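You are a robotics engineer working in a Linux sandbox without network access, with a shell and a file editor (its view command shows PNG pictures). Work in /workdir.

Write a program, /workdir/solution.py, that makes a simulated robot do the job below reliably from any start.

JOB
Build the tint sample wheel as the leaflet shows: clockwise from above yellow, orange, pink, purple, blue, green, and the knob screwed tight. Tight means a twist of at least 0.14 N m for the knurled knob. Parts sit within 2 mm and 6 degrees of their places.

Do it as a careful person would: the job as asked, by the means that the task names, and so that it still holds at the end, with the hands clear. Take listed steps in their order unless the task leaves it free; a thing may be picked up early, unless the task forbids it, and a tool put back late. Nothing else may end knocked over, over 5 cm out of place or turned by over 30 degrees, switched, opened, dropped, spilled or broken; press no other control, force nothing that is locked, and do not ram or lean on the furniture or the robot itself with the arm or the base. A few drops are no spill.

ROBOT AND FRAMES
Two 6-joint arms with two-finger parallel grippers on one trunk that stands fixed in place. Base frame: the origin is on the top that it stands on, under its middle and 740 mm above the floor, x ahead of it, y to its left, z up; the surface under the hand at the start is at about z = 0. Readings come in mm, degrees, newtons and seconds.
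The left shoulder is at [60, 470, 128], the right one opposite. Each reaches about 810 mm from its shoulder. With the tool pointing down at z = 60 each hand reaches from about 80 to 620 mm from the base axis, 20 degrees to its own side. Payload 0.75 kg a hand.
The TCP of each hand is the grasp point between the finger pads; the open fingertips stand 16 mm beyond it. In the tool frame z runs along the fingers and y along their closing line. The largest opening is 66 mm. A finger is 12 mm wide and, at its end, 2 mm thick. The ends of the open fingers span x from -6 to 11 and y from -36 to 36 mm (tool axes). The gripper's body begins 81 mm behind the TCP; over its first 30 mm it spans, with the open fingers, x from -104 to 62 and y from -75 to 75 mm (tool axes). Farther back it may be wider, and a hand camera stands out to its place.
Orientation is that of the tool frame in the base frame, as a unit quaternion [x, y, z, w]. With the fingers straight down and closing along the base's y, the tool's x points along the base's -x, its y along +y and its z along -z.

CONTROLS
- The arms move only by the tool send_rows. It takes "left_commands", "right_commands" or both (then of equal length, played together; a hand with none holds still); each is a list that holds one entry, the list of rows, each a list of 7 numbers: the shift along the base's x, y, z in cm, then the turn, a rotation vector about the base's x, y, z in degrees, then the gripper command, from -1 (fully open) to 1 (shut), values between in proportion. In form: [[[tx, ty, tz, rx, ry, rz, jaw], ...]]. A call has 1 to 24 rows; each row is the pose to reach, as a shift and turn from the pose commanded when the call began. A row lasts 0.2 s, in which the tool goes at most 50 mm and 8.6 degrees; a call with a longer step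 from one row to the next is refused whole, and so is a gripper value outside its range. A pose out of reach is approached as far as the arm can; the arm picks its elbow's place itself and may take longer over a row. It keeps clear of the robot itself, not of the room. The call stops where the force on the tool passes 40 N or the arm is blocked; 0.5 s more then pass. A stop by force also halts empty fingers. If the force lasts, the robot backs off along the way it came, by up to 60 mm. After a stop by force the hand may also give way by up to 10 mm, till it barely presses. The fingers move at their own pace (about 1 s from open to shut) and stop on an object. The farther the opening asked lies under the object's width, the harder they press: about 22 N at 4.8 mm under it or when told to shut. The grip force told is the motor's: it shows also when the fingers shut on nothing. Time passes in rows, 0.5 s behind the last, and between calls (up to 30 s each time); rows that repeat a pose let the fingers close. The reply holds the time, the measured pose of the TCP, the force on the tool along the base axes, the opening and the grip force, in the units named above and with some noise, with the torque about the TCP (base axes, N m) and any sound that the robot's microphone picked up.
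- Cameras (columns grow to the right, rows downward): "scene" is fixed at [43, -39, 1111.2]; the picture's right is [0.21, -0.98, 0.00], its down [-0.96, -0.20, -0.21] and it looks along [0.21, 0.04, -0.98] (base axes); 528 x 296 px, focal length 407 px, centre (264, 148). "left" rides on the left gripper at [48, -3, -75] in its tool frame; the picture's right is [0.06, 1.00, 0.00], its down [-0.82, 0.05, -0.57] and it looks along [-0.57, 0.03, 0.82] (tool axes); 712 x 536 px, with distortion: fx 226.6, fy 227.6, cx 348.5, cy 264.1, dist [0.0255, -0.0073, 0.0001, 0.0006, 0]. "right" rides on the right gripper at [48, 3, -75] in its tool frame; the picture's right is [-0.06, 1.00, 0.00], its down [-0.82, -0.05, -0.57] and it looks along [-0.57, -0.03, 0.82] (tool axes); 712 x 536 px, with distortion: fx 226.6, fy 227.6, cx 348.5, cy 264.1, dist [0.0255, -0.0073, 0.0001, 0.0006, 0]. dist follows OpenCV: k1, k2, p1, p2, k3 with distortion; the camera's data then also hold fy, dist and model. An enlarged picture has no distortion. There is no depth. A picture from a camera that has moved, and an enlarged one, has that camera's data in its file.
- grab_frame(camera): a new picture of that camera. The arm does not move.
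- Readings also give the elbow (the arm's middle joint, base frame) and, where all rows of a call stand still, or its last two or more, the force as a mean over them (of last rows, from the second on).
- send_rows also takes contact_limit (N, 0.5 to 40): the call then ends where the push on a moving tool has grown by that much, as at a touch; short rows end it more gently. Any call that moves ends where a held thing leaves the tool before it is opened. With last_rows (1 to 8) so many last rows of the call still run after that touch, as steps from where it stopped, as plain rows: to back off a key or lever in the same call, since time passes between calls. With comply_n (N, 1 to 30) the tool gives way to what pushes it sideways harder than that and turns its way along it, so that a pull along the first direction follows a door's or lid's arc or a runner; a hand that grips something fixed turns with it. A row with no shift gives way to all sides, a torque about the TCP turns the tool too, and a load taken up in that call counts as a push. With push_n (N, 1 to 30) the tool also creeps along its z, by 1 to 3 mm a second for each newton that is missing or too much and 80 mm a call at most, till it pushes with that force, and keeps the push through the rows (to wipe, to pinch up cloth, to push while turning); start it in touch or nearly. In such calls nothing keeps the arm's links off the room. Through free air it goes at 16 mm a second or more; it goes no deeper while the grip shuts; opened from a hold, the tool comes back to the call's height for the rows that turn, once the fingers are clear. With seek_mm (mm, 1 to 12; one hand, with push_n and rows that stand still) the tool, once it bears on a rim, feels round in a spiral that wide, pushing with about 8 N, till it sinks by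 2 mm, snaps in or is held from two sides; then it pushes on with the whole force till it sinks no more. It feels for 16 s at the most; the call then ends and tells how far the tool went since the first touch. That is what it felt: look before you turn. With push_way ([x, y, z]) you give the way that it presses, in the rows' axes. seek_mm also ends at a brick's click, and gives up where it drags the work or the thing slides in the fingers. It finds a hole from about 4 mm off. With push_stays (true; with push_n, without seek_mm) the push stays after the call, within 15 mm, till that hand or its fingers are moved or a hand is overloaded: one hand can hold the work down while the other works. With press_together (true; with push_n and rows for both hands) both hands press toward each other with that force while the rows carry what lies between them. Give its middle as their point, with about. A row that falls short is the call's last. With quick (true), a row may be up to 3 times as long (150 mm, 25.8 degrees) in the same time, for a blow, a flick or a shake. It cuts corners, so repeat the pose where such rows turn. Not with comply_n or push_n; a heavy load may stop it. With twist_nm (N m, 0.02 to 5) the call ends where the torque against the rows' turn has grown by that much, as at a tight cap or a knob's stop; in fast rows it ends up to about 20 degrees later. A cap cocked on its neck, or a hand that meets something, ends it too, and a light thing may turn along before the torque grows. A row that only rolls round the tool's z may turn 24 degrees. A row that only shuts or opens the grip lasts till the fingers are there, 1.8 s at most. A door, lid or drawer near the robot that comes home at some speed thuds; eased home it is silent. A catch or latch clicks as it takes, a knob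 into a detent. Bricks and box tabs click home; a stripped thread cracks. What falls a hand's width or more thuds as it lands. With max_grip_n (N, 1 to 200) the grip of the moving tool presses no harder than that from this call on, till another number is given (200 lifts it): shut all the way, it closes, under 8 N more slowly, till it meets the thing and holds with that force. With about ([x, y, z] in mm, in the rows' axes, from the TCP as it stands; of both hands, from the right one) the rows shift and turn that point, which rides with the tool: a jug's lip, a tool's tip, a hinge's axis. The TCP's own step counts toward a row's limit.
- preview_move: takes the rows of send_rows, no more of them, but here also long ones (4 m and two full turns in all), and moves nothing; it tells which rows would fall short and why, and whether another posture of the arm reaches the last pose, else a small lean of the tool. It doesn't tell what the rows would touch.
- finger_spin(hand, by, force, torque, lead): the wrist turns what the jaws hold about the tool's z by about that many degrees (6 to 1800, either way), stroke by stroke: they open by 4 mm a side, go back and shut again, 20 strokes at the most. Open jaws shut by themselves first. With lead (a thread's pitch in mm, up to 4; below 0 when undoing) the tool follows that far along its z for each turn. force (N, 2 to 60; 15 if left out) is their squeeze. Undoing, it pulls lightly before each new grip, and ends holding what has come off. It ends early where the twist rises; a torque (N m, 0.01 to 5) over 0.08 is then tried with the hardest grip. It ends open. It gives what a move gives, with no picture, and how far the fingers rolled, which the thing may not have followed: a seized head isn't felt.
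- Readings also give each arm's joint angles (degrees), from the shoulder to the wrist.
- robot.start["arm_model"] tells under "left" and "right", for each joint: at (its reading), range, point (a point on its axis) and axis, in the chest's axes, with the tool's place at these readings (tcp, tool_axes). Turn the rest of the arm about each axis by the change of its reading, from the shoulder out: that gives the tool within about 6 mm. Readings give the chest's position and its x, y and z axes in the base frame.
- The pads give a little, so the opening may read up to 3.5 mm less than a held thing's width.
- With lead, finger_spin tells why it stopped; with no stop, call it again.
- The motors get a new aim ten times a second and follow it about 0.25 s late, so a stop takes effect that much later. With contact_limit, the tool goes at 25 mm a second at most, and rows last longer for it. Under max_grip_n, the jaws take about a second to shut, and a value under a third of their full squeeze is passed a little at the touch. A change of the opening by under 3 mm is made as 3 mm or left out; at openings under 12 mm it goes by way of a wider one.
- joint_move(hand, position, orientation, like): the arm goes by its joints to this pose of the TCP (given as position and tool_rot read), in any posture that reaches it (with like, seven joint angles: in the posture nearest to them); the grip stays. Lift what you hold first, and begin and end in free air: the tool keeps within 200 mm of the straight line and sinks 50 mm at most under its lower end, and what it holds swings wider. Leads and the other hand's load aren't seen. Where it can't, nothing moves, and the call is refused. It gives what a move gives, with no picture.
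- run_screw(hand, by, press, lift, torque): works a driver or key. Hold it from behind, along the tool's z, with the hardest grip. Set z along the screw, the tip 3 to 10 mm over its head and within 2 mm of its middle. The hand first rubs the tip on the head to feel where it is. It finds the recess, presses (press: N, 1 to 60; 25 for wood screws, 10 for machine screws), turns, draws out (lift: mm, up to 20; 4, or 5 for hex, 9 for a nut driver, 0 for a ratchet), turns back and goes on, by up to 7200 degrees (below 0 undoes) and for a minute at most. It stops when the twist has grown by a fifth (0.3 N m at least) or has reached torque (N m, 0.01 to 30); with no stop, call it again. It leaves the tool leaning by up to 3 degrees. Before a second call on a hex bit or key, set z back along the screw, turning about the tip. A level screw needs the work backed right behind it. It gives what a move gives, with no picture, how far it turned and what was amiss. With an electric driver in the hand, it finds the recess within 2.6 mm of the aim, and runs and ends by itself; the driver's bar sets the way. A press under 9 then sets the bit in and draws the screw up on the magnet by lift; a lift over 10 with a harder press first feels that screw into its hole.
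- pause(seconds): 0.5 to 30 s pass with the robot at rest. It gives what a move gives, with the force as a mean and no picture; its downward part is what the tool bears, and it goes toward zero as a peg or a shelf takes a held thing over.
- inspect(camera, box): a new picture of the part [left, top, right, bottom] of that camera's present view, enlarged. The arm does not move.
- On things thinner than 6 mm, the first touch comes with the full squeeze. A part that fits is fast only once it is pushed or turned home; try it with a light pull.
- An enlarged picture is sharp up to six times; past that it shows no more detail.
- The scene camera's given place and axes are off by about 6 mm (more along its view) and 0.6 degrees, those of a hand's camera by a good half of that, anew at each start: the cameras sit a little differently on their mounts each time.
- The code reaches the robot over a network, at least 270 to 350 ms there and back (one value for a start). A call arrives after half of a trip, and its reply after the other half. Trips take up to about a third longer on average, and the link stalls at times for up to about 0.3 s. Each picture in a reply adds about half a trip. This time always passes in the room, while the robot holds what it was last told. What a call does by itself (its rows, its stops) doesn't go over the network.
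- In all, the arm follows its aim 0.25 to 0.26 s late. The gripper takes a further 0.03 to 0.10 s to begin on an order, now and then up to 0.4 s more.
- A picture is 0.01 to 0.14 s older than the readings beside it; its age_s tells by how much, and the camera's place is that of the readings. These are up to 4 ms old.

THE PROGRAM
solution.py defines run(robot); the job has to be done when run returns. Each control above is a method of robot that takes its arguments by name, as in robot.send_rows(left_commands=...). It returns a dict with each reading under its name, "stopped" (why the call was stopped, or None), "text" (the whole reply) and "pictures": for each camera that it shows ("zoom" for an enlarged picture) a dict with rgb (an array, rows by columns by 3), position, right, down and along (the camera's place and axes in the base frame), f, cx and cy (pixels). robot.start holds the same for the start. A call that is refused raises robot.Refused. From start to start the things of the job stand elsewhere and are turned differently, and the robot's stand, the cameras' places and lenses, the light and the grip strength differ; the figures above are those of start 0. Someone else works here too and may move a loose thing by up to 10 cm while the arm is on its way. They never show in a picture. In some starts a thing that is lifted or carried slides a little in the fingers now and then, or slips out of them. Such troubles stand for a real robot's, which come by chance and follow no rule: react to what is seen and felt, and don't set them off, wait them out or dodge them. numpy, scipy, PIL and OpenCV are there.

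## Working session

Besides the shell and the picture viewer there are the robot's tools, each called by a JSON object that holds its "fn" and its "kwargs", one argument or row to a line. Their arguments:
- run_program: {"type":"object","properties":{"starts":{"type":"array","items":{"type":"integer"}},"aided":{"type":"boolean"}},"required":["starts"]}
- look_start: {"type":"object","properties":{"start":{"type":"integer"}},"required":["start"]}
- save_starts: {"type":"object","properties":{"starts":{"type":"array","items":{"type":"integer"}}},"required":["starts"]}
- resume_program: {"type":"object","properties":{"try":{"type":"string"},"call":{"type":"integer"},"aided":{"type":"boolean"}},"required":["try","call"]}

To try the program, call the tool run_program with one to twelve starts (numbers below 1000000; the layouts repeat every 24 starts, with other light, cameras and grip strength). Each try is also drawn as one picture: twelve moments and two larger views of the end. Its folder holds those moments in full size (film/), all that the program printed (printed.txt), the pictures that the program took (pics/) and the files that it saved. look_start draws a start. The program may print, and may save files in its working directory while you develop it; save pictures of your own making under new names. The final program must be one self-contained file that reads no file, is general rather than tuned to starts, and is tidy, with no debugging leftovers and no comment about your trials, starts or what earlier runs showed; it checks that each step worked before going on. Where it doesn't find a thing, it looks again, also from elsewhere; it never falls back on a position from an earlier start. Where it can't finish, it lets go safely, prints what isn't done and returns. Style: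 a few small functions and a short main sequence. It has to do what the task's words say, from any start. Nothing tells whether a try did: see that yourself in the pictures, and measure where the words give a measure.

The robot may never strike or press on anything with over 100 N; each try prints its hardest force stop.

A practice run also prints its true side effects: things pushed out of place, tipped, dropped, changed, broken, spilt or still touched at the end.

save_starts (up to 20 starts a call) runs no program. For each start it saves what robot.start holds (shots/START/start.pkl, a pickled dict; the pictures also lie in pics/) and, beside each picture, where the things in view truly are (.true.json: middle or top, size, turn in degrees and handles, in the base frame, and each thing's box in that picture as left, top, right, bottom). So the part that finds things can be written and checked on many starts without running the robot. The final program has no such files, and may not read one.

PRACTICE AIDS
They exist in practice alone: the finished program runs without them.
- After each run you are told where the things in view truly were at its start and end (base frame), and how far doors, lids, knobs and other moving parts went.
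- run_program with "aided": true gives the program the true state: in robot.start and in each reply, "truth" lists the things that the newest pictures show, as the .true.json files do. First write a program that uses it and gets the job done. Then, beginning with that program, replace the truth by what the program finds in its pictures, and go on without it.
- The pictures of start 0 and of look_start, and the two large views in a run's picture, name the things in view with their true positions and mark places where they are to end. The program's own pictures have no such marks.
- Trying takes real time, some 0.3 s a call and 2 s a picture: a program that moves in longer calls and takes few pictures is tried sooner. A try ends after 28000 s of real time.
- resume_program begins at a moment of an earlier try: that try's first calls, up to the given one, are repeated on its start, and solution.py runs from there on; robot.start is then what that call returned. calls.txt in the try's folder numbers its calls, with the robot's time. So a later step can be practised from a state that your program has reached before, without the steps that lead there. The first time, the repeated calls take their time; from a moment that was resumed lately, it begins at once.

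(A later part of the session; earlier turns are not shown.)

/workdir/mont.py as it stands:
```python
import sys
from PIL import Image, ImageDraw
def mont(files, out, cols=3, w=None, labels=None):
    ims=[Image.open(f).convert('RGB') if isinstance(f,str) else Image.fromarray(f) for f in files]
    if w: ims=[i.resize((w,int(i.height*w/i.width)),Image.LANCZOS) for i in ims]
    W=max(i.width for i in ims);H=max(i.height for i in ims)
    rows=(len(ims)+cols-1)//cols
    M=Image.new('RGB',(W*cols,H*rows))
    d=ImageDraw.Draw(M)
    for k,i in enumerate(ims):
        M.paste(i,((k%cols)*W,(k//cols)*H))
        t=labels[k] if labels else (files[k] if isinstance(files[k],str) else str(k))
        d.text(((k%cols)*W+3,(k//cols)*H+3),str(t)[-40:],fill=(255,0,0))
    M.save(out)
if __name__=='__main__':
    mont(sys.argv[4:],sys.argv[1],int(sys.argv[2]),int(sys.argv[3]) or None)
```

```bash
cd /workdir; d=$(ls -d runs/* | tail -1); python3 mont.py /tmp/a.png 2 0 $d/pics/003_left.png $d/pics/004_zoom.png $d/pics/046_right.png $d/film/11*
```

```text
(no output)
```

View /tmp/a.png

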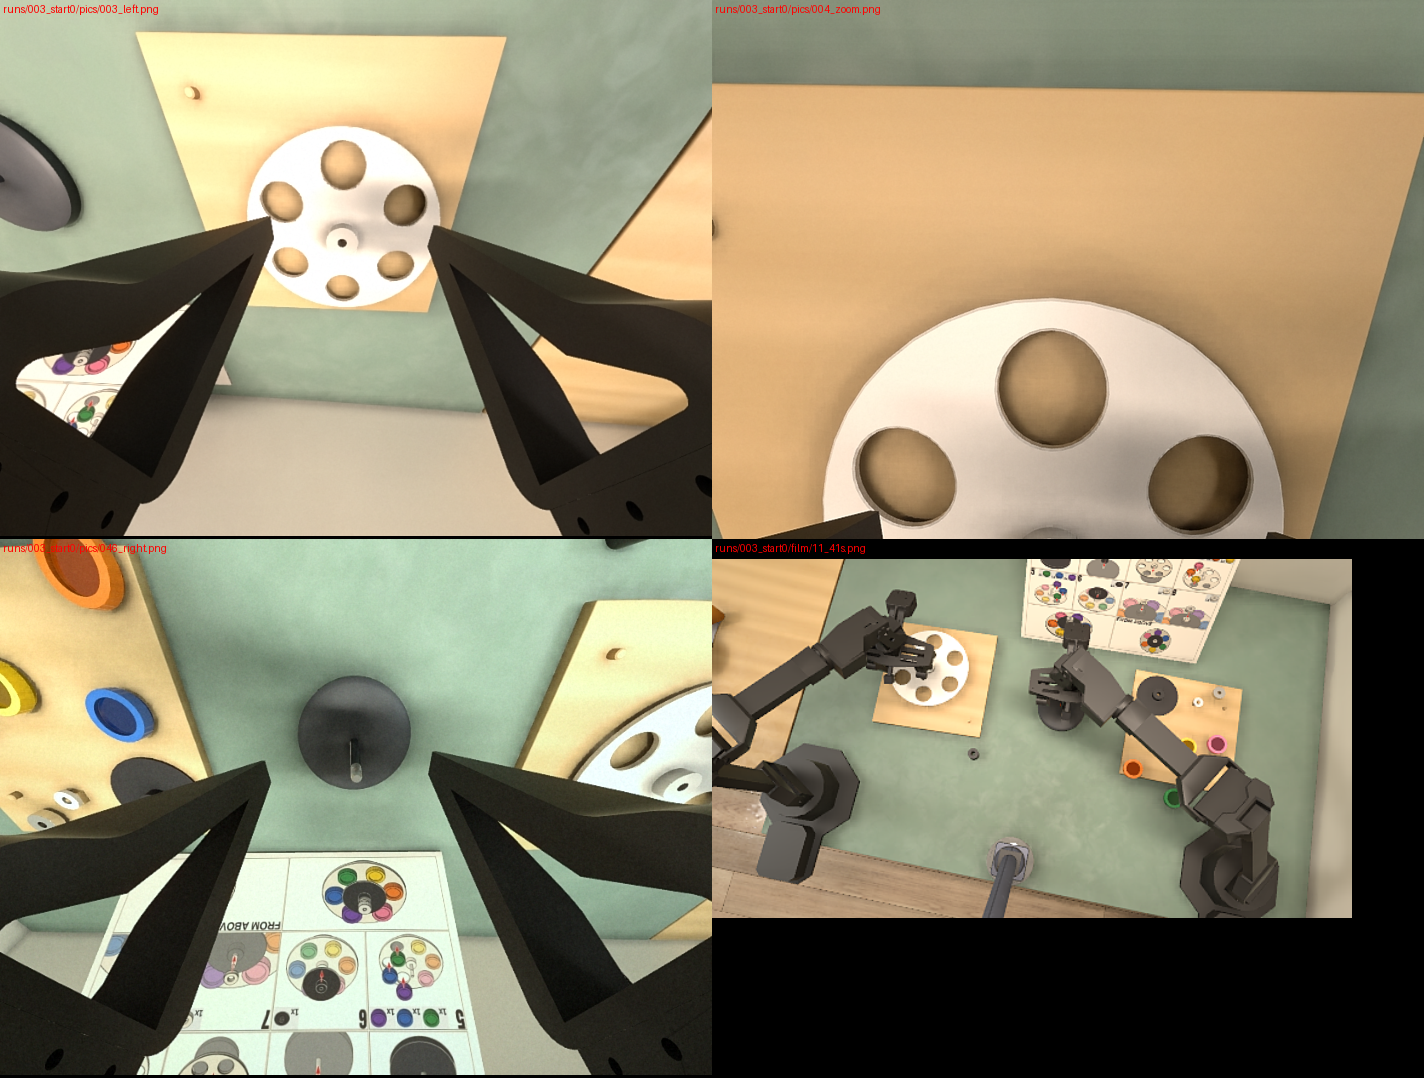

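```bash
mkdir -p /workdir/dev; cd /workdir; cat > dev/base0.py <<'EOF'
import time, pickle, numpy as np, cv2
from scipy.spatial.transform import Rotation as Rot
JO=[0,1,3,4,5,6]
def rotv(v): return Rot.from_rotvec(v,degrees=True).as_matrix()
def logr(R): return Rot.from_matrix(R).as_rotvec(degrees=True)
def down(yaw=0,pitch=0,roll=0):
    return rotv([0,0,yaw])@rotv([0,pitch,0])@rotv([roll,0,0])@np.diag([-1.,1,-1])
class Kin:
    def __init__(s,st,hand):
        m=st['arm_model'][hand]
        s.q0=np.array(m['at'])[JO]; s.pt=np.array(m['point'])[JO]+[0,0,128]; s.ax=np.array(m['axis'])[JO]
        s.ax/=np.linalg.norm(s.ax,axis=1)[:,None]
        s.p0=np.array(m['tcp'])+[0,0,128]; s.R0=Rot.from_matrix(np.array(m['tool_axes']).T).as_matrix()
        s.rng=np.array(m['range'])[JO]
    def fk(s,q,jac=False):
        R=np.eye(3);t=np.zeros(3);A=[];P=[]
        for a,p,d in zip(s.ax,s.pt,np.array(q)-s.q0):
            A.append(R@a);P.append(R@p+t)
            Q=rotv(a*d); t=t+R@(p-Q@p); R=R@Q
        p=R@s.p0+t
        if not jac: return p,R@s.R0
        A=np.array(A);P=np.array(P)
        return p,R@s.R0,np.vstack([np.cross(A,p-P).T*np.pi/180,A.T])
    def ik(s,p,R,q):
        q=np.array(q,float)
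        for i in range(50):
            pp,RR,J=s.fk(q,True)
            e=np.r_[p-pp,logr(R@RR.T)]
            if np.abs(e).max()<1e-3: break
            d=np.linalg.solve(J.T@J+1e-3*np.eye(6),J.T@e); q+=d*min(1,20/np.abs(d).max())
        return q
class Arm:
    def __init__(s,robot,hand):
        s.robot=robot;s.hand=hand;s.kin=Kin(robot.start,hand);s.take(robot.start)
        s.cp,s.cR=s.p.copy(),s.R.copy();s.jaw=-1
    def take(s,r):
        s.r=r;h=s.hand
        s.p=np.array(r[h+'_position']);s.R=Rot.from_quat(r[h+'_tool_rot']).as_matrix()
        s.q=np.array(r[h+'_joint angles'])[JO];s.f=np.array(r[h+'_force']);s.m=np.array(r[h+'_moment']);s.w=r[h+'_width']
    def send(s,poses,**kw):
        rows=[[*((p-s.cp)/10),*logr(R@s.cR.T),s.jaw] for p,R in poses]
        r=s.robot.send_rows(**{s.hand+'_commands':[[[float(x) for x in w] for w in rows]]},**kw)
        s.take(r); s.cp,s.cR=np.array(poses[-1][0],float),poses[-1][1]
        return r
    def line(s,p,R=None,step=30,turn=8,hold=0,**kw):
        p=np.array(p,float);R=s.cR if R is None else R
        v=logr(R@s.cR.T)
        n=int(max(1,np.ceil(np.linalg.norm(p-s.cp)/step),np.ceil(np.linalg.norm(v)/turn)))
        P=[(s.cp+(p-s.cp)*k/n,rotv(v*k/n)@s.cR) for k in range(1,n+1)]+[(p,R)]*hold
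        for i in range(0,len(P),24): r=s.send(P[i:i+24],**kw)
        return r
def slim(r):
    return {k:v for k,v in r.items() if k not in('text','arm_model')}
EOF
cat > /tmp/t.py <<'EOF'
exec(open('dev/base0.py').read())
st=pickle.load(open('shots/0/start.pkl','rb'))
np.set_printoptions(precision=2,suppress=True)
k=Kin(st,'right')
p,R=k.fk([57.1,30.2,59.4,0,92.1,57.0]);print(p,Rot.from_matrix(R).as_quat()*1000)
p,R=k.fk([30.1,-11.7,116.3,-0.1,75.9,30.7]);print(p,Rot.from_matrix(R).as_quat()*1000)
for s in range(6):
    st=pickle.load(open(f'shots/{s}/start.pkl','rb'))
    for h in('left','right'):
        k=Kin(st,h);p,R=k.fk([0,0,90,0,90,0]); c=st['pictures'][h]
        Rt=Rot.from_quat(st[h+'_tool_rot']).as_matrix()
        print(s,h,p,logr(R@down().T),Rt.T@(c['position']-st[h+'_position']),(Rt.T@np.array([c['right'],c['down'],c['along']]).T).T.ravel(),c['f'],c['cx'],c['cy'],c['dist'])
EOF
python3 /tmp/t.py
cat > dev/e1.py <<'EOF'
def run(robot):
    L=Arm(robot,'left');Rr=Arm(robot,'right')
    T={t['name']:np.array(t['centre']) for t in robot.start['truth']}
    w=T['lens wheel'];D=[]
    for dx,dy,z,yaw,pit,rol in [(0,0,150,0,0,0),(0,0,100,0,0,0),(-100,0,150,0,0,0),(-100,-100,150,0,0,0),(0,-150,150,0,0,0),(0,-150,150,-60,0,0),(0,100,150,0,0,0),(0,0,150,45,0,0),(0,0,150,90,0,0),(0,0,150,0,0,0),(0,0,150,-45,0,0),(0,0,150,-90,0,0),(0,0,150,0,0,0),(0,0,150,0,-30,0),(0,0,150,0,30,0),(0,0,150,0,0,30),(0,0,150,0,0,-30),(0,0,150,0,0,0),(0,0,250,0,0,0),(-200,0,150,0,0,0),(0,0,150,0,0,0)]:
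        r=L.line([w[0]+dx,w[1]+dy,z],down(yaw,pit,rol),hold=2)
        g=robot.grab_frame(camera='left')
        D.append((slim(r),g['pictures']['left'],g['truth'],L.cp,L.cR))
    pickle.dump(D,open('d.pkl','wb'))
EOF
cat dev/base0.py dev/e1.py > solution.py
```

```text
[329.74 -53.14 159.79] [ -0.47 999.89 -12.51  -7.66]
[ 307.7  -326.84  158.51] [  5.41 999.98  -2.99  -2.95]
0 left [419.6  470.05 228.33] [ 0.   -0.04  0.05] [ 47.43  -3.06 -75.56] [ 0.06  1.    0.   -0.82  0.05 -0.58 -0.57  0.03  0.82] 226.6 348.5 264.1 [ 0.03 -0.01  0.    0.    0.  ]
0 right [ 419.61 -470.03  228.29] [-0.   -0.04 -0.05] [ 48.23   2.42 -74.86] [-0.06  1.   -0.   -0.82 -0.05 -0.58 -0.57 -0.03  0.82] 226.6 348.5 264.1 [ 0.03 -0.01  0.    0.    0.  ]
1 left [419.64 470.05 228.26] [ 0.   -0.04  0.05] [ 48.33  -3.05 -76.15] [ 0.06  1.    0.   -0.82  0.05 -0.58 -0.58  0.03  0.82] 226.6 348.5 264.1 [ 0.03 -0.01  0.    0.    0.  ]
1 right [ 419.61 -469.96  228.22] [ 0.   -0.04 -0.05] [ 48.33   2.89 -74.55] [-0.06  1.   -0.   -0.82 -0.05 -0.58 -0.57 -0.03  0.82] 226.6 348.5 264.1 [ 0.03 -0.01  0.    0.    0.  ]
2 left [419.56 470.   228.26] [-0.   -0.05  0.04] [ 48.04  -2.35 -76.28] [ 0.06  1.    0.   -0.82  0.05 -0.58 -0.57  0.03  0.82] 226.6 348.5 264.1 [ 0.03 -0.01  0.    0.    0.  ]
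2 right [ 419.65 -470.01  228.31] [-0.   -0.05 -0.05] [ 47.45   3.19 -74.79] [-0.06  1.    0.   -0.82 -0.05 -0.58 -0.58 -0.04  0.82] 226.6 348.5 264.1 [ 0.03 -0.01  0.    0.    0.  ]
3 left [419.62 469.99 228.3 ] [-0.01 -0.04  0.05] [ 47.52  -2.89 -75.86] [ 0.06  1.    0.   -0.82  0.05 -0.58 -0.58  0.03  0.82] 226.6 348.5 264.1 [ 0.03 -0.01  0.    0.    0.  ]
3 right [ 419.56 -470.    228.23] [ 0.01 -0.04 -0.04] [ 47.8    2.29 -74.64] [-0.06  1.    0.   -0.82 -0.05 -0.58 -0.58 -0.04  0.82] 226.6 348.5 264.1 [ 0.03 -0.01  0.    0.    0.  ]
4 left [419.6  469.97 228.27] [-0.   -0.04  0.04] [ 48.55  -3.38 -75.85] [ 0.06  1.    0.   -0.82  0.05 -0.57 -0.57  0.03  0.82] 226.6 348.5 264.1 [ 0.03 -0.01  0.    0.    0.  ]
4 right [ 419.63 -470.04  228.24] [-0.   -0.04 -0.04] [ 48.43   3.03 -74.65] [-0.06  1.   -0.   -0.82 -0.05 -0.57 -0.57 -0.04  0.82] 226.6 348.5 264.1 [ 0.03 -0.01  0.    0.    0.  ]
5 left [419.64 470.01 228.27] [ 0.   -0.05  0.04] [ 48.54  -3.45 -76.05] [ 0.06  1.    0.   -0.82  0.05 -0.58 -0.57  0.03  0.82] 226.6 348.5 264.1 [ 0.03 -0.01  0.    0.    0.  ]
5 right [ 419.66 -469.98  228.29] [ 0.   -0.05 -0.05] [ 48.39   2.4  -74.56] [-0.06  1.    0.   -0.82 -0.05 -0.58 -0.57 -0.04  0.82] 226.6 348.5 264.1 [ 0.03 -0.01  0.    0.    0.  ]
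```

{"fn": "run_program", "kwargs": {
  "starts": [0,2,11],
  "aided": true
}}

```text
start 0: the program ran to its end; ended at 63 s after 42 calls; force stops 0; side effects: none; picture: runs/004_start0/film.png
truly, at the start (base frame, mm): spacer sleeve middle [212.0, 130.0, 11.0], turned -64.0 degrees; lens wheel middle [389.0, 275.0, 27.0], turned -87.0 degrees; yellow sample lens middle [319.0, -337.0, 21.0], turned 28.0 degrees; orange sample lens middle [247.0, -226.0, 21.0], turned -56.0 degrees; pink sample lens middle [339.0, -403.0, 21.0], turned -90.0 degrees; purple sample lens middle [215.0, -446.0, 11.0], turned 19.0 degrees; blue sample lens middle [339.0, -247.0, 21.0], turned -90.0 degrees; green sample lens middle [202.0, -327.0, 9.0], turned 89.0 degrees; keeper disc middle [429.0, -257.0, 20.0], turned -90.0 degrees; nylon washer middle [429.0, -350.0, 22.0], turned -90.0 degrees; knurled knob middle [460.0, -393.0, 20.0], turned -22.0 degrees; right tint wheel parts board middle [359.0, -325.0, 12.0], turned -90.0 degrees; left tint wheel parts board middle [372.0, 256.0, 12.0], turned -87.0 degrees
truly, at the end (base frame, mm): spacer sleeve middle [212.0, 130.0, 11.0], turned -64.0 degrees; lens wheel middle [389.0, 275.0, 27.0], turned -87.0 degrees; yellow sample lens middle [319.0, -337.0, 21.0], turned 28.0 degrees; orange sample lens middle [247.0, -226.0, 21.0], turned -56.0 degrees; pink sample lens middle [339.0, -403.0, 21.0], turned -90.0 degrees; purple sample lens middle [215.0, -446.0, 11.0], turned 19.0 degrees; blue sample lens middle [339.0, -247.0, 21.0], turned -90.0 degrees; green sample lens middle [202.0, -327.0, 9.0], turned 89.0 degrees; keeper disc middle [429.0, -257.0, 20.0], turned -90.0 degrees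; nylon washer middle [429.0, -350.0, 22.0], turned -90.0 degrees; knurled knob middle [460.0, -393.0, 20.0], turned -22.0 degrees; left tint wheel parts board middle [372.0, 256.0, 12.0], turned -87.0 degrees; right tint wheel parts board middle [359.0, -325.0, 12.0], turned -90.0 degrees; wheel foot middle [359.0, -45.0, 45.0], turned -90.0 degrees

start 2: the program ran to its end; ended at 63 s after 42 calls; force stops 0; side effects: none; picture: runs/004_start2/film.png
truly, at the start (base frame, mm): spacer sleeve middle [167.0, 176.0, 12.0], turned -102.0 degrees; lens wheel middle [344.0, 216.0, 27.0], turned -98.0 degrees; yellow sample lens middle [289.0, -325.0, 21.0], turned -90.0 degrees; orange sample lens middle [217.0, -247.0, 21.0], turned -90.0 degrees; pink sample lens middle [326.0, -395.0, 21.0], turned -116.0 degrees; purple sample lens middle [201.0, -379.0, 21.0], turned 134.0 degrees; blue sample lens middle [289.0, -247.0, 21.0], turned -90.0 degrees; green sample lens middle [135.0, -304.0, 9.0], turned -68.0 degrees; keeper disc middle [379.0, -257.0, 20.0], turned -90.0 degrees; nylon washer middle [379.0, -350.0, 22.0], turned -90.0 degrees; knurled knob middle [395.0, -448.0, 20.0], turned 127.0 degrees; wheel foot middle [309.0, -45.0, 45.0], turned -90.0 degrees; right tint wheel parts board middle [309.0, -325.0, 12.0], turned -90.0 degrees; left tint wheel parts board middle [324.0, 201.0, 12.0], turned -98.0 degrees; tint wheel leaflet middle [579.0, -45.0, 133.0], turned -90.0 degrees
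truly, at the end (base frame, mm): spacer sleeve middle [167.0, 176.0, 12.0], turned -102.0 degrees; lens wheel middle [344.0, 216.0, 27.0], turned -98.0 degrees; yellow sample lens middle [289.0, -325.0, 21.0], turned -90.0 degrees; orange sample lens middle [217.0, -247.0, 21.0], turned -90.0 degrees; pink sample lens middle [326.0, -395.0, 21.0], turned -116.0 degrees; purple sample lens middle [201.0, -379.0, 21.0], turned 134.0 degrees; blue sample lens middle [289.0, -247.0, 21.0], turned -90.0 degrees; green sample lens middle [135.0, -304.0, 9.0], turned -68.0 degrees; keeper disc middle [379.0, -257.0, 20.0], turned -90.0 degrees; nylon washer middle [379.0, -350.0, 22.0], turned -90.0 degrees; knurled knob middle [395.0, -448.0, 20.0], turned 127.0 degrees; left tint wheel parts board middle [324.0, 201.0, 12.0], turned -98.0 degrees; right tint wheel parts board middle [309.0, -325.0, 12.0], turned -90.0 degrees; wheel foot middle [309.0, -45.0, 45.0], turned -90.0 degrees; tint wheel leaflet middle [579.0, -45.0, 133.0], turned -90.0 degrees

start 11: the program ran to its end; ended at 64 s after 42 calls; force stops 0; side effects: none; picture: runs/004_start11/film.png
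truly, at the start (base frame, mm): spacer sleeve middle [185.0, 193.0, 16.0], turned -80.0 degrees; lens wheel middle [339.0, 251.0, 27.0], turned -85.0 degrees; yellow sample lens middle [442.0, -353.0, 17.0], turned 175.0 degrees; orange sample lens middle [151.0, -332.0, 9.0], turned 29.0 degrees; pink sample lens middle [326.0, -437.0, 21.0], turned 176.0 degrees; purple sample lens middle [231.0, -459.0, 16.0], turned -132.0 degrees; blue sample lens middle [276.0, -360.0, 21.0], turned -57.0 degrees; green sample lens middle [196.0, -215.0, 21.0], turned 77.0 degrees; keeper disc middle [379.0, -257.0, 20.0], turned -90.0 degrees; nylon washer middle [379.0, -350.0, 22.0], turned -90.0 degrees; knurled knob middle [428.0, -443.0, 20.0], turned 176.0 degrees; left tint wheel parts board middle [322.0, 232.0, 12.0], turned -85.0 degrees; right tint wheel parts board middle [309.0, -325.0, 12.0], turned -90.0 degrees; wheel foot middle [309.0, -45.0, 45.0], turned -90.0 degrees; red tape gun middle [223.0, 829.0, 29.0], turned 10.0 degrees
truly, at the end (base frame, mm): spacer sleeve middle [185.0, 193.0, 16.0], turned -80.0 degrees; lens wheel middle [339.0, 251.0, 27.0], turned -85.0 degrees; yellow sample lens middle [442.0, -353.0, 17.0], turned 175.0 degrees; orange sample lens middle [151.0, -332.0, 9.0], turned 29.0 degrees; pink sample lens middle [326.0, -437.0, 21.0], turned 176.0 degrees; purple sample lens middle [231.0, -459.0, 16.0], turned -132.0 degrees; blue sample lens middle [276.0, -360.0, 21.0], turned -57.0 degrees; green sample lens middle [196.0, -215.0, 21.0], turned 77.0 degrees; keeper disc middle [379.0, -257.0, 20.0], turned -90.0 degrees; nylon washer middle [379.0, -350.0, 22.0], turned -90.0 degrees; knurled knob middle [428.0,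 -443.0, 20.0], turned 176.0 degrees; left tint wheel parts board middle [322.0, 232.0, 12.0], turned -85.0 degrees; right tint wheel parts board middle [309.0, -325.0, 12.0], turned -90.0 degrees; wheel foot middle [309.0, -45.0, 45.0], turned -90.0 degrees; tint wheel leaflet middle [576.0, -51.0, 133.0], turned -90.0 degrees
```

```bash
cd /workdir; ls runs; ls runs/004*/; python3 mont.py /tmp/a.png 5 356 runs/004*/pics/*left.png
```

```text
002_start0
003_start0
004_start0
004_start11
004_start2
runs/004_start0/:
calls.txt
d.pkl
film
film.png
pics
printed.txt
solution.py

runs/004_start11/:
calls.txt
d.pkl
film
film.png
pics
printed.txt
solution.py

runs/004_start2/:
calls.txt
d.pkl
film
film.png
pics
printed.txt
solution.py
```

```bash
cd /workdir; cat > /tmp/t.py <<'EOF'
import pickle,sys
sys.path.insert(0,'.')
from mont import mont
D=pickle.load(open('runs/004_start0/d.pkl','rb'))
mont([d[1]['rgb'] for d in D[:20]],'/tmp/a.png',5,356)
EOF
python3 /tmp/t.py
cat > dev/e2.py <<'EOF'
def campose(a):
    return a.p+a.R@np.array([48,0,-75.])
def proj(pic,P):
    P=np.atleast_2d(P)-pic['position']
    x,y,z=P@pic['right'],P@pic['down'],P@pic['along']
    x,y=x/z,y/z
    if 'dist' in pic:
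        r2=x*x+y*y;k=pic['dist'];s=1+k[0]*r2+k[1]*r2*r2;x,y=x*s,y*s
    return np.c_[pic['f']*x+pic['cx'],pic.get('fy',pic['f'])*y+pic['cy']]
def run(robot):
    A={'left':Arm(robot,'left'),'right':Arm(robot,'right')}
    T={t['name']:np.array(t['centre']) for t in robot.start['truth']}
    T['foot']=np.array([359,-45,45.]);T['post']=np.array([359,-45,80.])
    D=[]
    def shot(hand,name,rad,cam,R):
        a=A[hand]
        a.line(np.array(cam)-R@np.array([48,0,-75.]),R,hold=2)
        g=robot.grab_frame(camera=hand)['pictures'][hand]
        u=proj(g,T[name])[0];h=rad*226/np.dot(T[name]-g['position'],g['along'])+22
        b=[int(max(0,u[0]-h*1.33)),int(max(0,u[1]-h)),int(min(712,u[0]+h*1.33)),int(min(536,u[1]+h))]
        z=robot.inspect(camera=hand,box=b)['pictures']['zoom']
        D.append((name,g,z))
    for n,hand,rad,back in [('spacer sleeve','left',20,70),('lens wheel','left',30,120)]:
        c=T[n]
        shot(hand,n,rad,[c[0]-20,c[1],160],down())
        shot(hand,n,rad,[c[0]-back,c[1]+10,90],down(0,-35))
        A[hand].line(A[hand].cp+[0,0,100])
    shot('left','foot',60,[230,-20,70],down(-10,-45))
    shot('left','post',15,[260,-25,110],down(-10,-45))
    A['left'].line(A['left'].cp+[0,0,150]);A['left'].line([330,400,250],down())
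    for n,hand,rad,back in [('blue sample lens','right',28,70),('keeper disc','right',45,90),('nylon washer','right',15,70),('knurled knob','right',18,70),('green sample lens','right',28,60),('purple sample lens','right',28,60)]:
        c=T[n]
        shot(hand,n,rad,[c[0]-20,c[1],150],down())
        shot(hand,n,rad,[c[0]-back,c[1],85],down(0,-35))
        A[hand].line(A[hand].cp+[0,0,80])
    pickle.dump(D,open('d.pkl','wb'))
EOF
cat dev/base0.py dev/e2.py > solution.py
```

```text
(no output)
```

View /tmp/a.png

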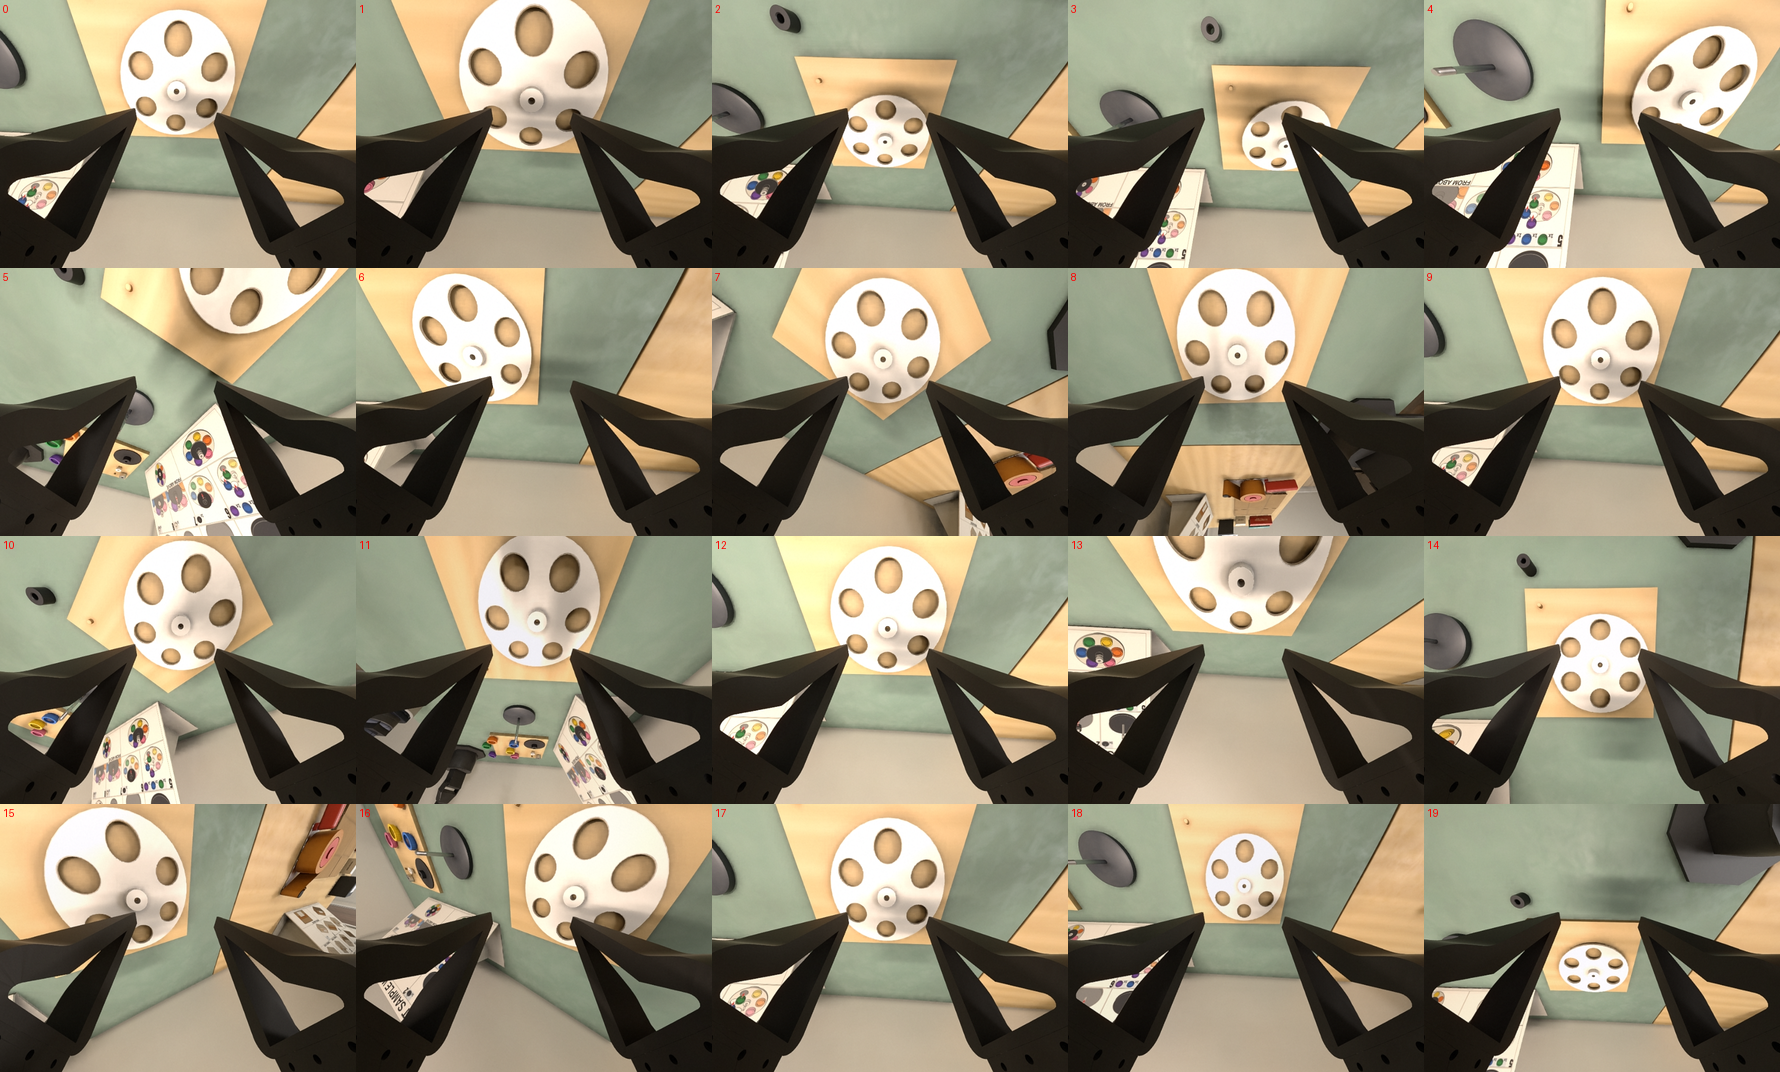

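{"fn": "run_program", "kwargs": {
  "starts": [0],
  "aided": true
}}

```text
start 0: the program ran to its end; ended at 79 s after 64 calls; force stops 0; side effects: none; picture: runs/005_start0/film.png
truly, at the start (base frame, mm): spacer sleeve middle [212.0, 130.0, 11.0], turned -64.0 degrees; lens wheel middle [389.0, 275.0, 27.0], turned -87.0 degrees; yellow sample lens middle [319.0, -337.0, 21.0], turned 28.0 degrees; orange sample lens middle [247.0, -226.0, 21.0], turned -56.0 degrees; pink sample lens middle [339.0, -403.0, 21.0], turned -90.0 degrees; purple sample lens middle [215.0, -446.0, 11.0], turned 19.0 degrees; blue sample lens middle [339.0, -247.0, 21.0], turned -90.0 degrees; green sample lens middle [202.0, -327.0, 9.0], turned 89.0 degrees; keeper disc middle [429.0, -257.0, 20.0], turned -90.0 degrees; nylon washer middle [429.0, -350.0, 22.0], turned -90.0 degrees; knurled knob middle [460.0, -393.0, 20.0], turned -22.0 degrees; right tint wheel parts board middle [359.0, -325.0, 12.0], turned -90.0 degrees; left tint wheel parts board middle [372.0, 256.0, 12.0], turned -87.0 degrees
truly, at the end (base frame, mm): spacer sleeve middle [184.0, 220.0, 11.0], turned -66.0 degrees; lens wheel middle [389.0, 275.0, 27.0], turned -87.0 degrees; yellow sample lens middle [319.0, -337.0, 21.0], turned 28.0 degrees; orange sample lens middle [247.0, -226.0, 21.0], turned -56.0 degrees; pink sample lens middle [339.0, -403.0, 21.0], turned -90.0 degrees; purple sample lens middle [215.0, -446.0, 11.0], turned 19.0 degrees; blue sample lens middle [339.0, -247.0, 21.0], turned -90.0 degrees; green sample lens middle [202.0, -327.0, 9.0], turned 89.0 degrees; keeper disc middle [429.0, -257.0, 20.0], turned -90.0 degrees; nylon washer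 middle [429.0, -350.0, 22.0], turned -90.0 degrees; knurled knob middle [460.0, -393.0, 20.0], turned -22.0 degrees; right tint wheel parts board middle [359.0, -325.0, 12.0], turned -90.0 degrees; left tint wheel parts board middle [372.0, 256.0, 12.0], turned -87.0 degrees; wheel foot middle [359.0, -45.0, 45.0], turned -90.0 degrees
```

```bash
cd /workdir; cat > /tmp/t.py <<'EOF'
import pickle,sys
sys.path.insert(0,'.')
from mont import mont
D=pickle.load(open('runs/005_start0/d.pkl','rb'))
mont([d[2]['rgb'] for d in D[:6]],'/tmp/b.png',3,560)
mont([d[2]['rgb'] for d in D[6:]],'/tmp/c.png',4,450)
EOF
python3 /tmp/t.py
```

```text
(no output)
```

View /tmp/b.png

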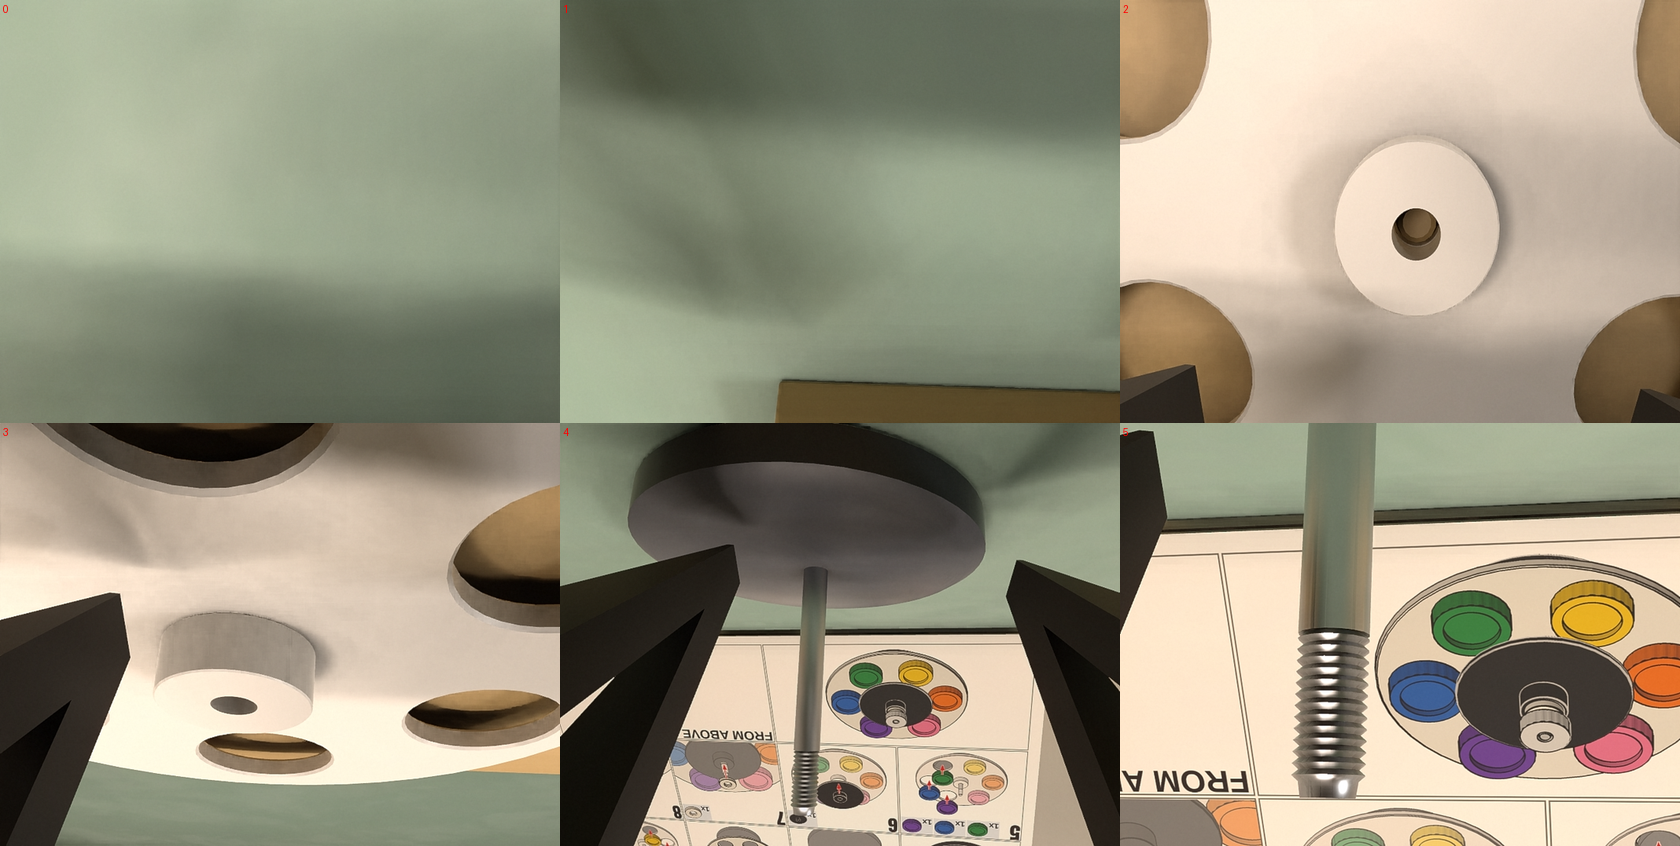

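View /tmp/c.png

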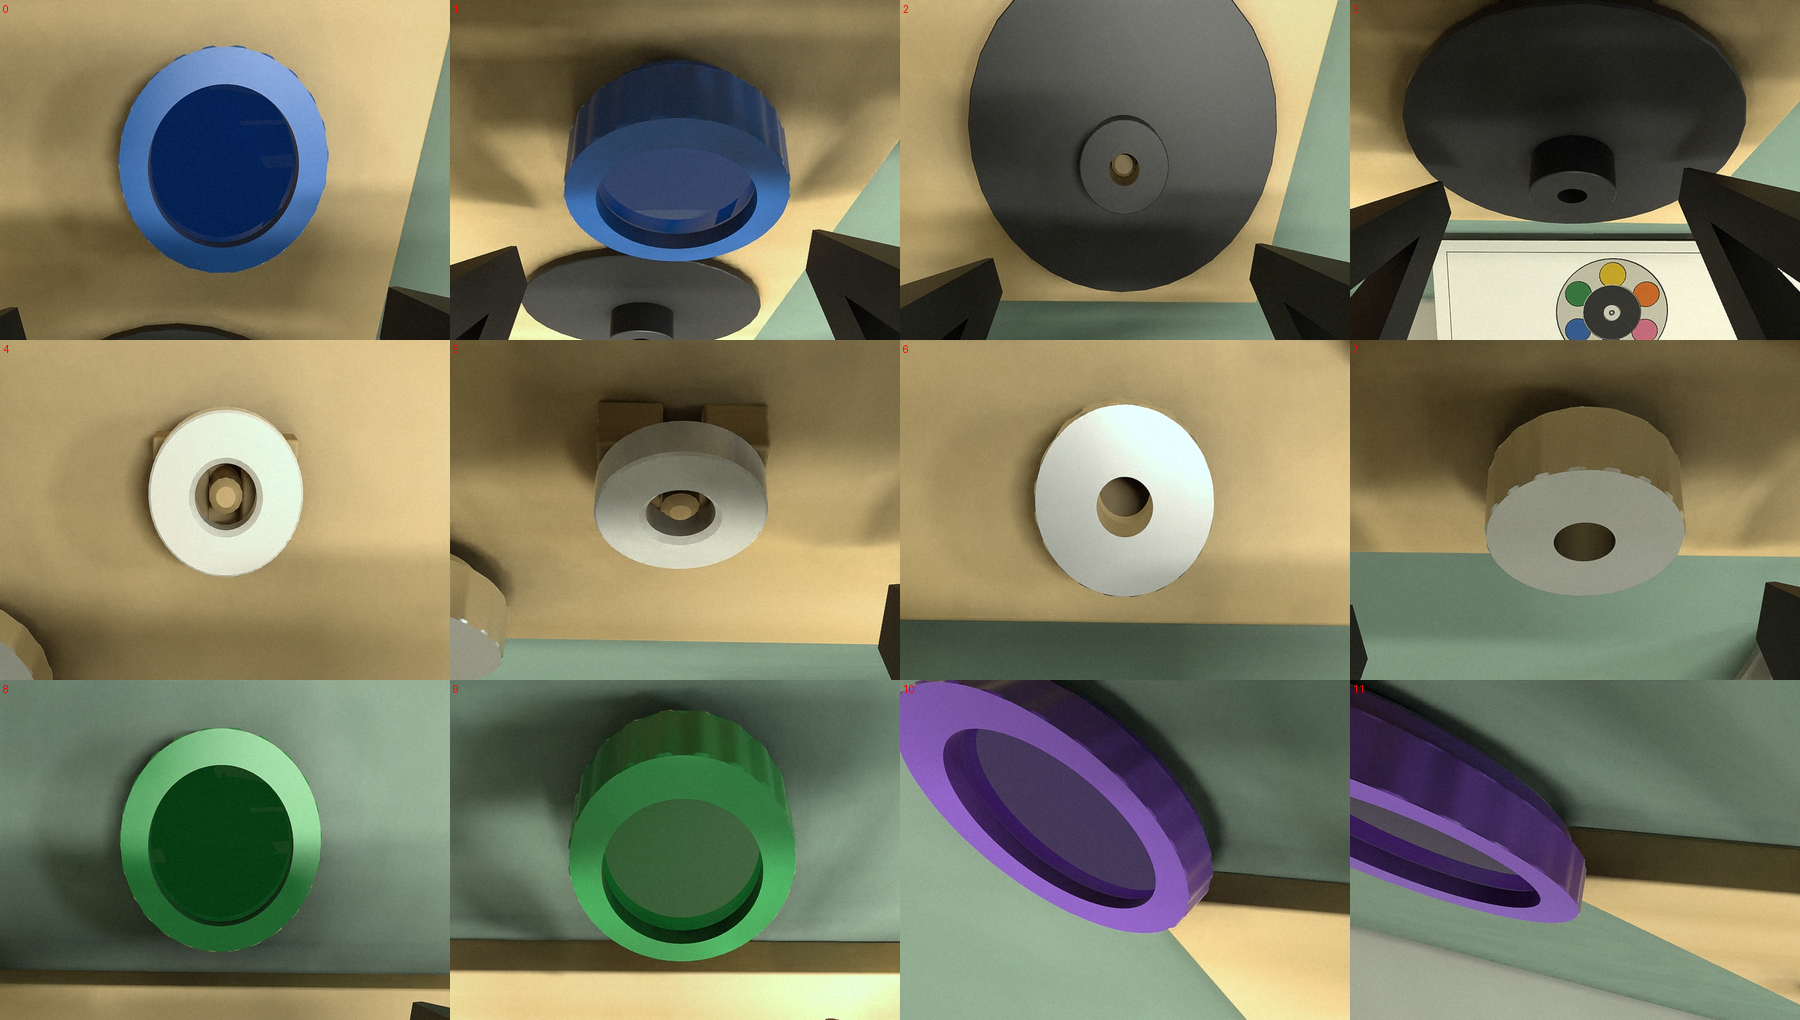

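```bash
cd /workdir; cat > dev/fit0.py <<'EOF'
exec(open('/workdir/dev/base0.py').read())
from scipy.optimize import least_squares
from scipy.ndimage import map_coordinates
np.set_printoptions(precision=2,suppress=True,linewidth=200)
def camR(pic): return Rot.from_matrix(np.array([pic['right'],pic['down'],pic['along']]).T).as_matrix()
def projc(pic,P):
    x,y=P[...,0]/P[...,2],P[...,1]/P[...,2]
    if 'dist' in pic:
        r2=x*x+y*y;k=pic['dist'];s=1+k[0]*r2+k[1]*r2*r2
        x,y=x*s+2*k[2]*x*y+k[3]*(r2+2*x*x),y*s+k[2]*(r2+2*y*y)+2*k[3]*x*y
    return np.stack([pic['f']*x+pic['cx'],pic.get('fy',pic['f'])*y+pic['cy']],-1)
def circ(c,r,n):
    a=np.arange(n)*2*np.pi/n
    return np.c_[c[0]+r*np.cos(a),c[1]+r*np.sin(a),np.full(n,c[2])],np.c_[np.cos(a),np.sin(a),0*a]
def edges(pic,img,R,t,P,N,w,sign=None):
    u=projc(pic,P@R.T+t);T=np.cross([0,0,1],N)
    tt=projc(pic,(P+.01*T)@R.T+t)-u;n=np.c_[tt[:,1],-tt[:,0]];n/=np.linalg.norm(n,axis=1)[:,None]
    n*=np.sign(((projc(pic,(P+.01*N)@R.T+t)-u)*n).sum(1))[:,None]
    s=np.arange(-w,w+.01,.5)
    X=u[:,None]+n[:,None]*s[None,:,None]
    V=cv2.remap(img,X[...,0].astype('f4'),X[...,1].astype('f4'),cv2.INTER_LINEAR,borderMode=cv2.BORDER_REPLICATE)
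    G=V[:,2:]-V[:,:-2]
    G=np.linalg.norm(G,axis=2) if sign is None else G.sum(2)*sign[:,None]
    k=G[:,1:-1].argmax(1)+1;i=np.arange(len(k))
    a,b,c=G[i,k-1],G[i,k],G[i,k+1]
    d=s[1:-1][k]+.5*np.clip(.5*(a-c)/np.minimum(a-2*b+c,-1e-6),-1,1)
    return u+n*d[:,None],n,b
EOF
cat > /tmp/t.py <<'EOF'
exec(open('dev/fit0.py').read())
import sys
from mont import mont
def model(g):
    P=[];N=[];S=[]
    p,n=circ([0,0,0],92,120);P+=[p];N+=[n];S+=[-np.ones(120)]
    for k in range(6):
        p,n=circ([g[0]*np.cos(k*np.pi/3),g[0]*np.sin(k*np.pi/3),0],g[1],30);P+=[p];N+=[n];S+=[np.ones(30)]
    return np.vstack(P),np.vstack(N),np.concatenate(S)
for s in (0,2,11):
  D=pickle.load(open(f'runs/004_start{s}/d.pkl','rb'));ims=[]
  W=[t for t in D[0][2] if t['name']=='lens wheel'][0]
  print('start',s)
  for j,(r,pic,tr,cp,cR) in enumerate(D):
    Rc=camR(pic);Rw=rotv([0,0,W['yaw']+30]);tw=np.array([*W['centre'][:2],22.])
    img=cv2.GaussianBlur(pic['rgb'].astype('f4'),(0,0),.7); img[...,:2]*=0.2
    best=None
    P,N,S=model([62,18])
    # coarse
    R0=Rc.T@Rw;t0=Rc.T@(tw-pic['position'])
    gi=cv2.GaussianBlur(img.sum(2),(0,0),2)
    for a in np.arange(-8,8.1,1):
      for b in np.arange(-8,8.1,1):
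       for sp in (0,):
        Q=rotv([a,b,0]);R=Q@R0@rotv([0,0,sp]);t=Q@t0
        u=projc(pic,(P+2*N)@R.T+t);v=projc(pic,(P-2*N)@R.T+t)
        sc=((map_coordinates(gi,u.T[::-1],order=1,mode='nearest')-map_coordinates(gi,v.T[::-1],order=1,mode='nearest'))*S).sum()
        if best is None or sc>best[0]: best=(sc,R,t)
    _,R,t=best;g=np.array([62,18.])
    for w in (10,8,5,3,2,2):
        P,N,S=model(g)
        e,n,b=edges(pic,img,R,t,P,N,w,S)
        dark=map_coordinates(pic['rgb'][...,0].astype(float),(e+n*S[:,None]*-3).T[::-1],order=1)<75
        ok=(b>8)&(e[:,1]>2)&(e[:,0]>2)&(e[:,0]<709)&~dark
        def res(x):
            P=model(g+x[6:])[0];u=projc(pic,P@(rotv(x[:3])@R).T+t+x[3:6])
            return np.r_[((u-e)*n).sum(1)[ok],x[6:]*(10 if w>3 else .1)]
        o=least_squares(res,np.zeros(8),loss='cauchy',f_scale=w/6)
        x=o.x;R=rotv(x[:3])@R;t=t+x[3:6];g=g+x[6:]
    Rt=Rw@R.T;pt=tw-Rt@t
    dR=Rt@Rc.T;Rtool=Rot.from_quat(r['left_tool_rot']).as_matrix();p=np.array(r['left_position'])
    dp=pt+dR@(p-pic['position'])-p
    print(j,np.array(r['left_joint angles'])[JO].round(0),'base',logr(dR),'tool',Rtool.T@logr(dR),'dp',dp,'g',g,round(np.median(abs(o.fun)),2))
    im=pic['rgb'].copy()
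    for u in projc(pic,P@R.T+t): cv2.circle(im,tuple(int(v) for v in u.round()),1,(255,0,0))
    ims.append(im)
mont(ims[:20],'/tmp/a.png',5,356)
EOF
PYTHONPATH=. python3 /tmp/t.py
```

```text
Traceback (most recent call last):
  File "/tmp/t.py", line 1, in <module>
    exec(open('dev/fit0.py').read())
    ~~~~^^^^^^^^^^^^^^^^^^^^^^^^^^^^
  File "<string>", line 1, in <module>
  File "<string>", line 1, in <module>
ModuleNotFoundError: No module named 'cv2'
```

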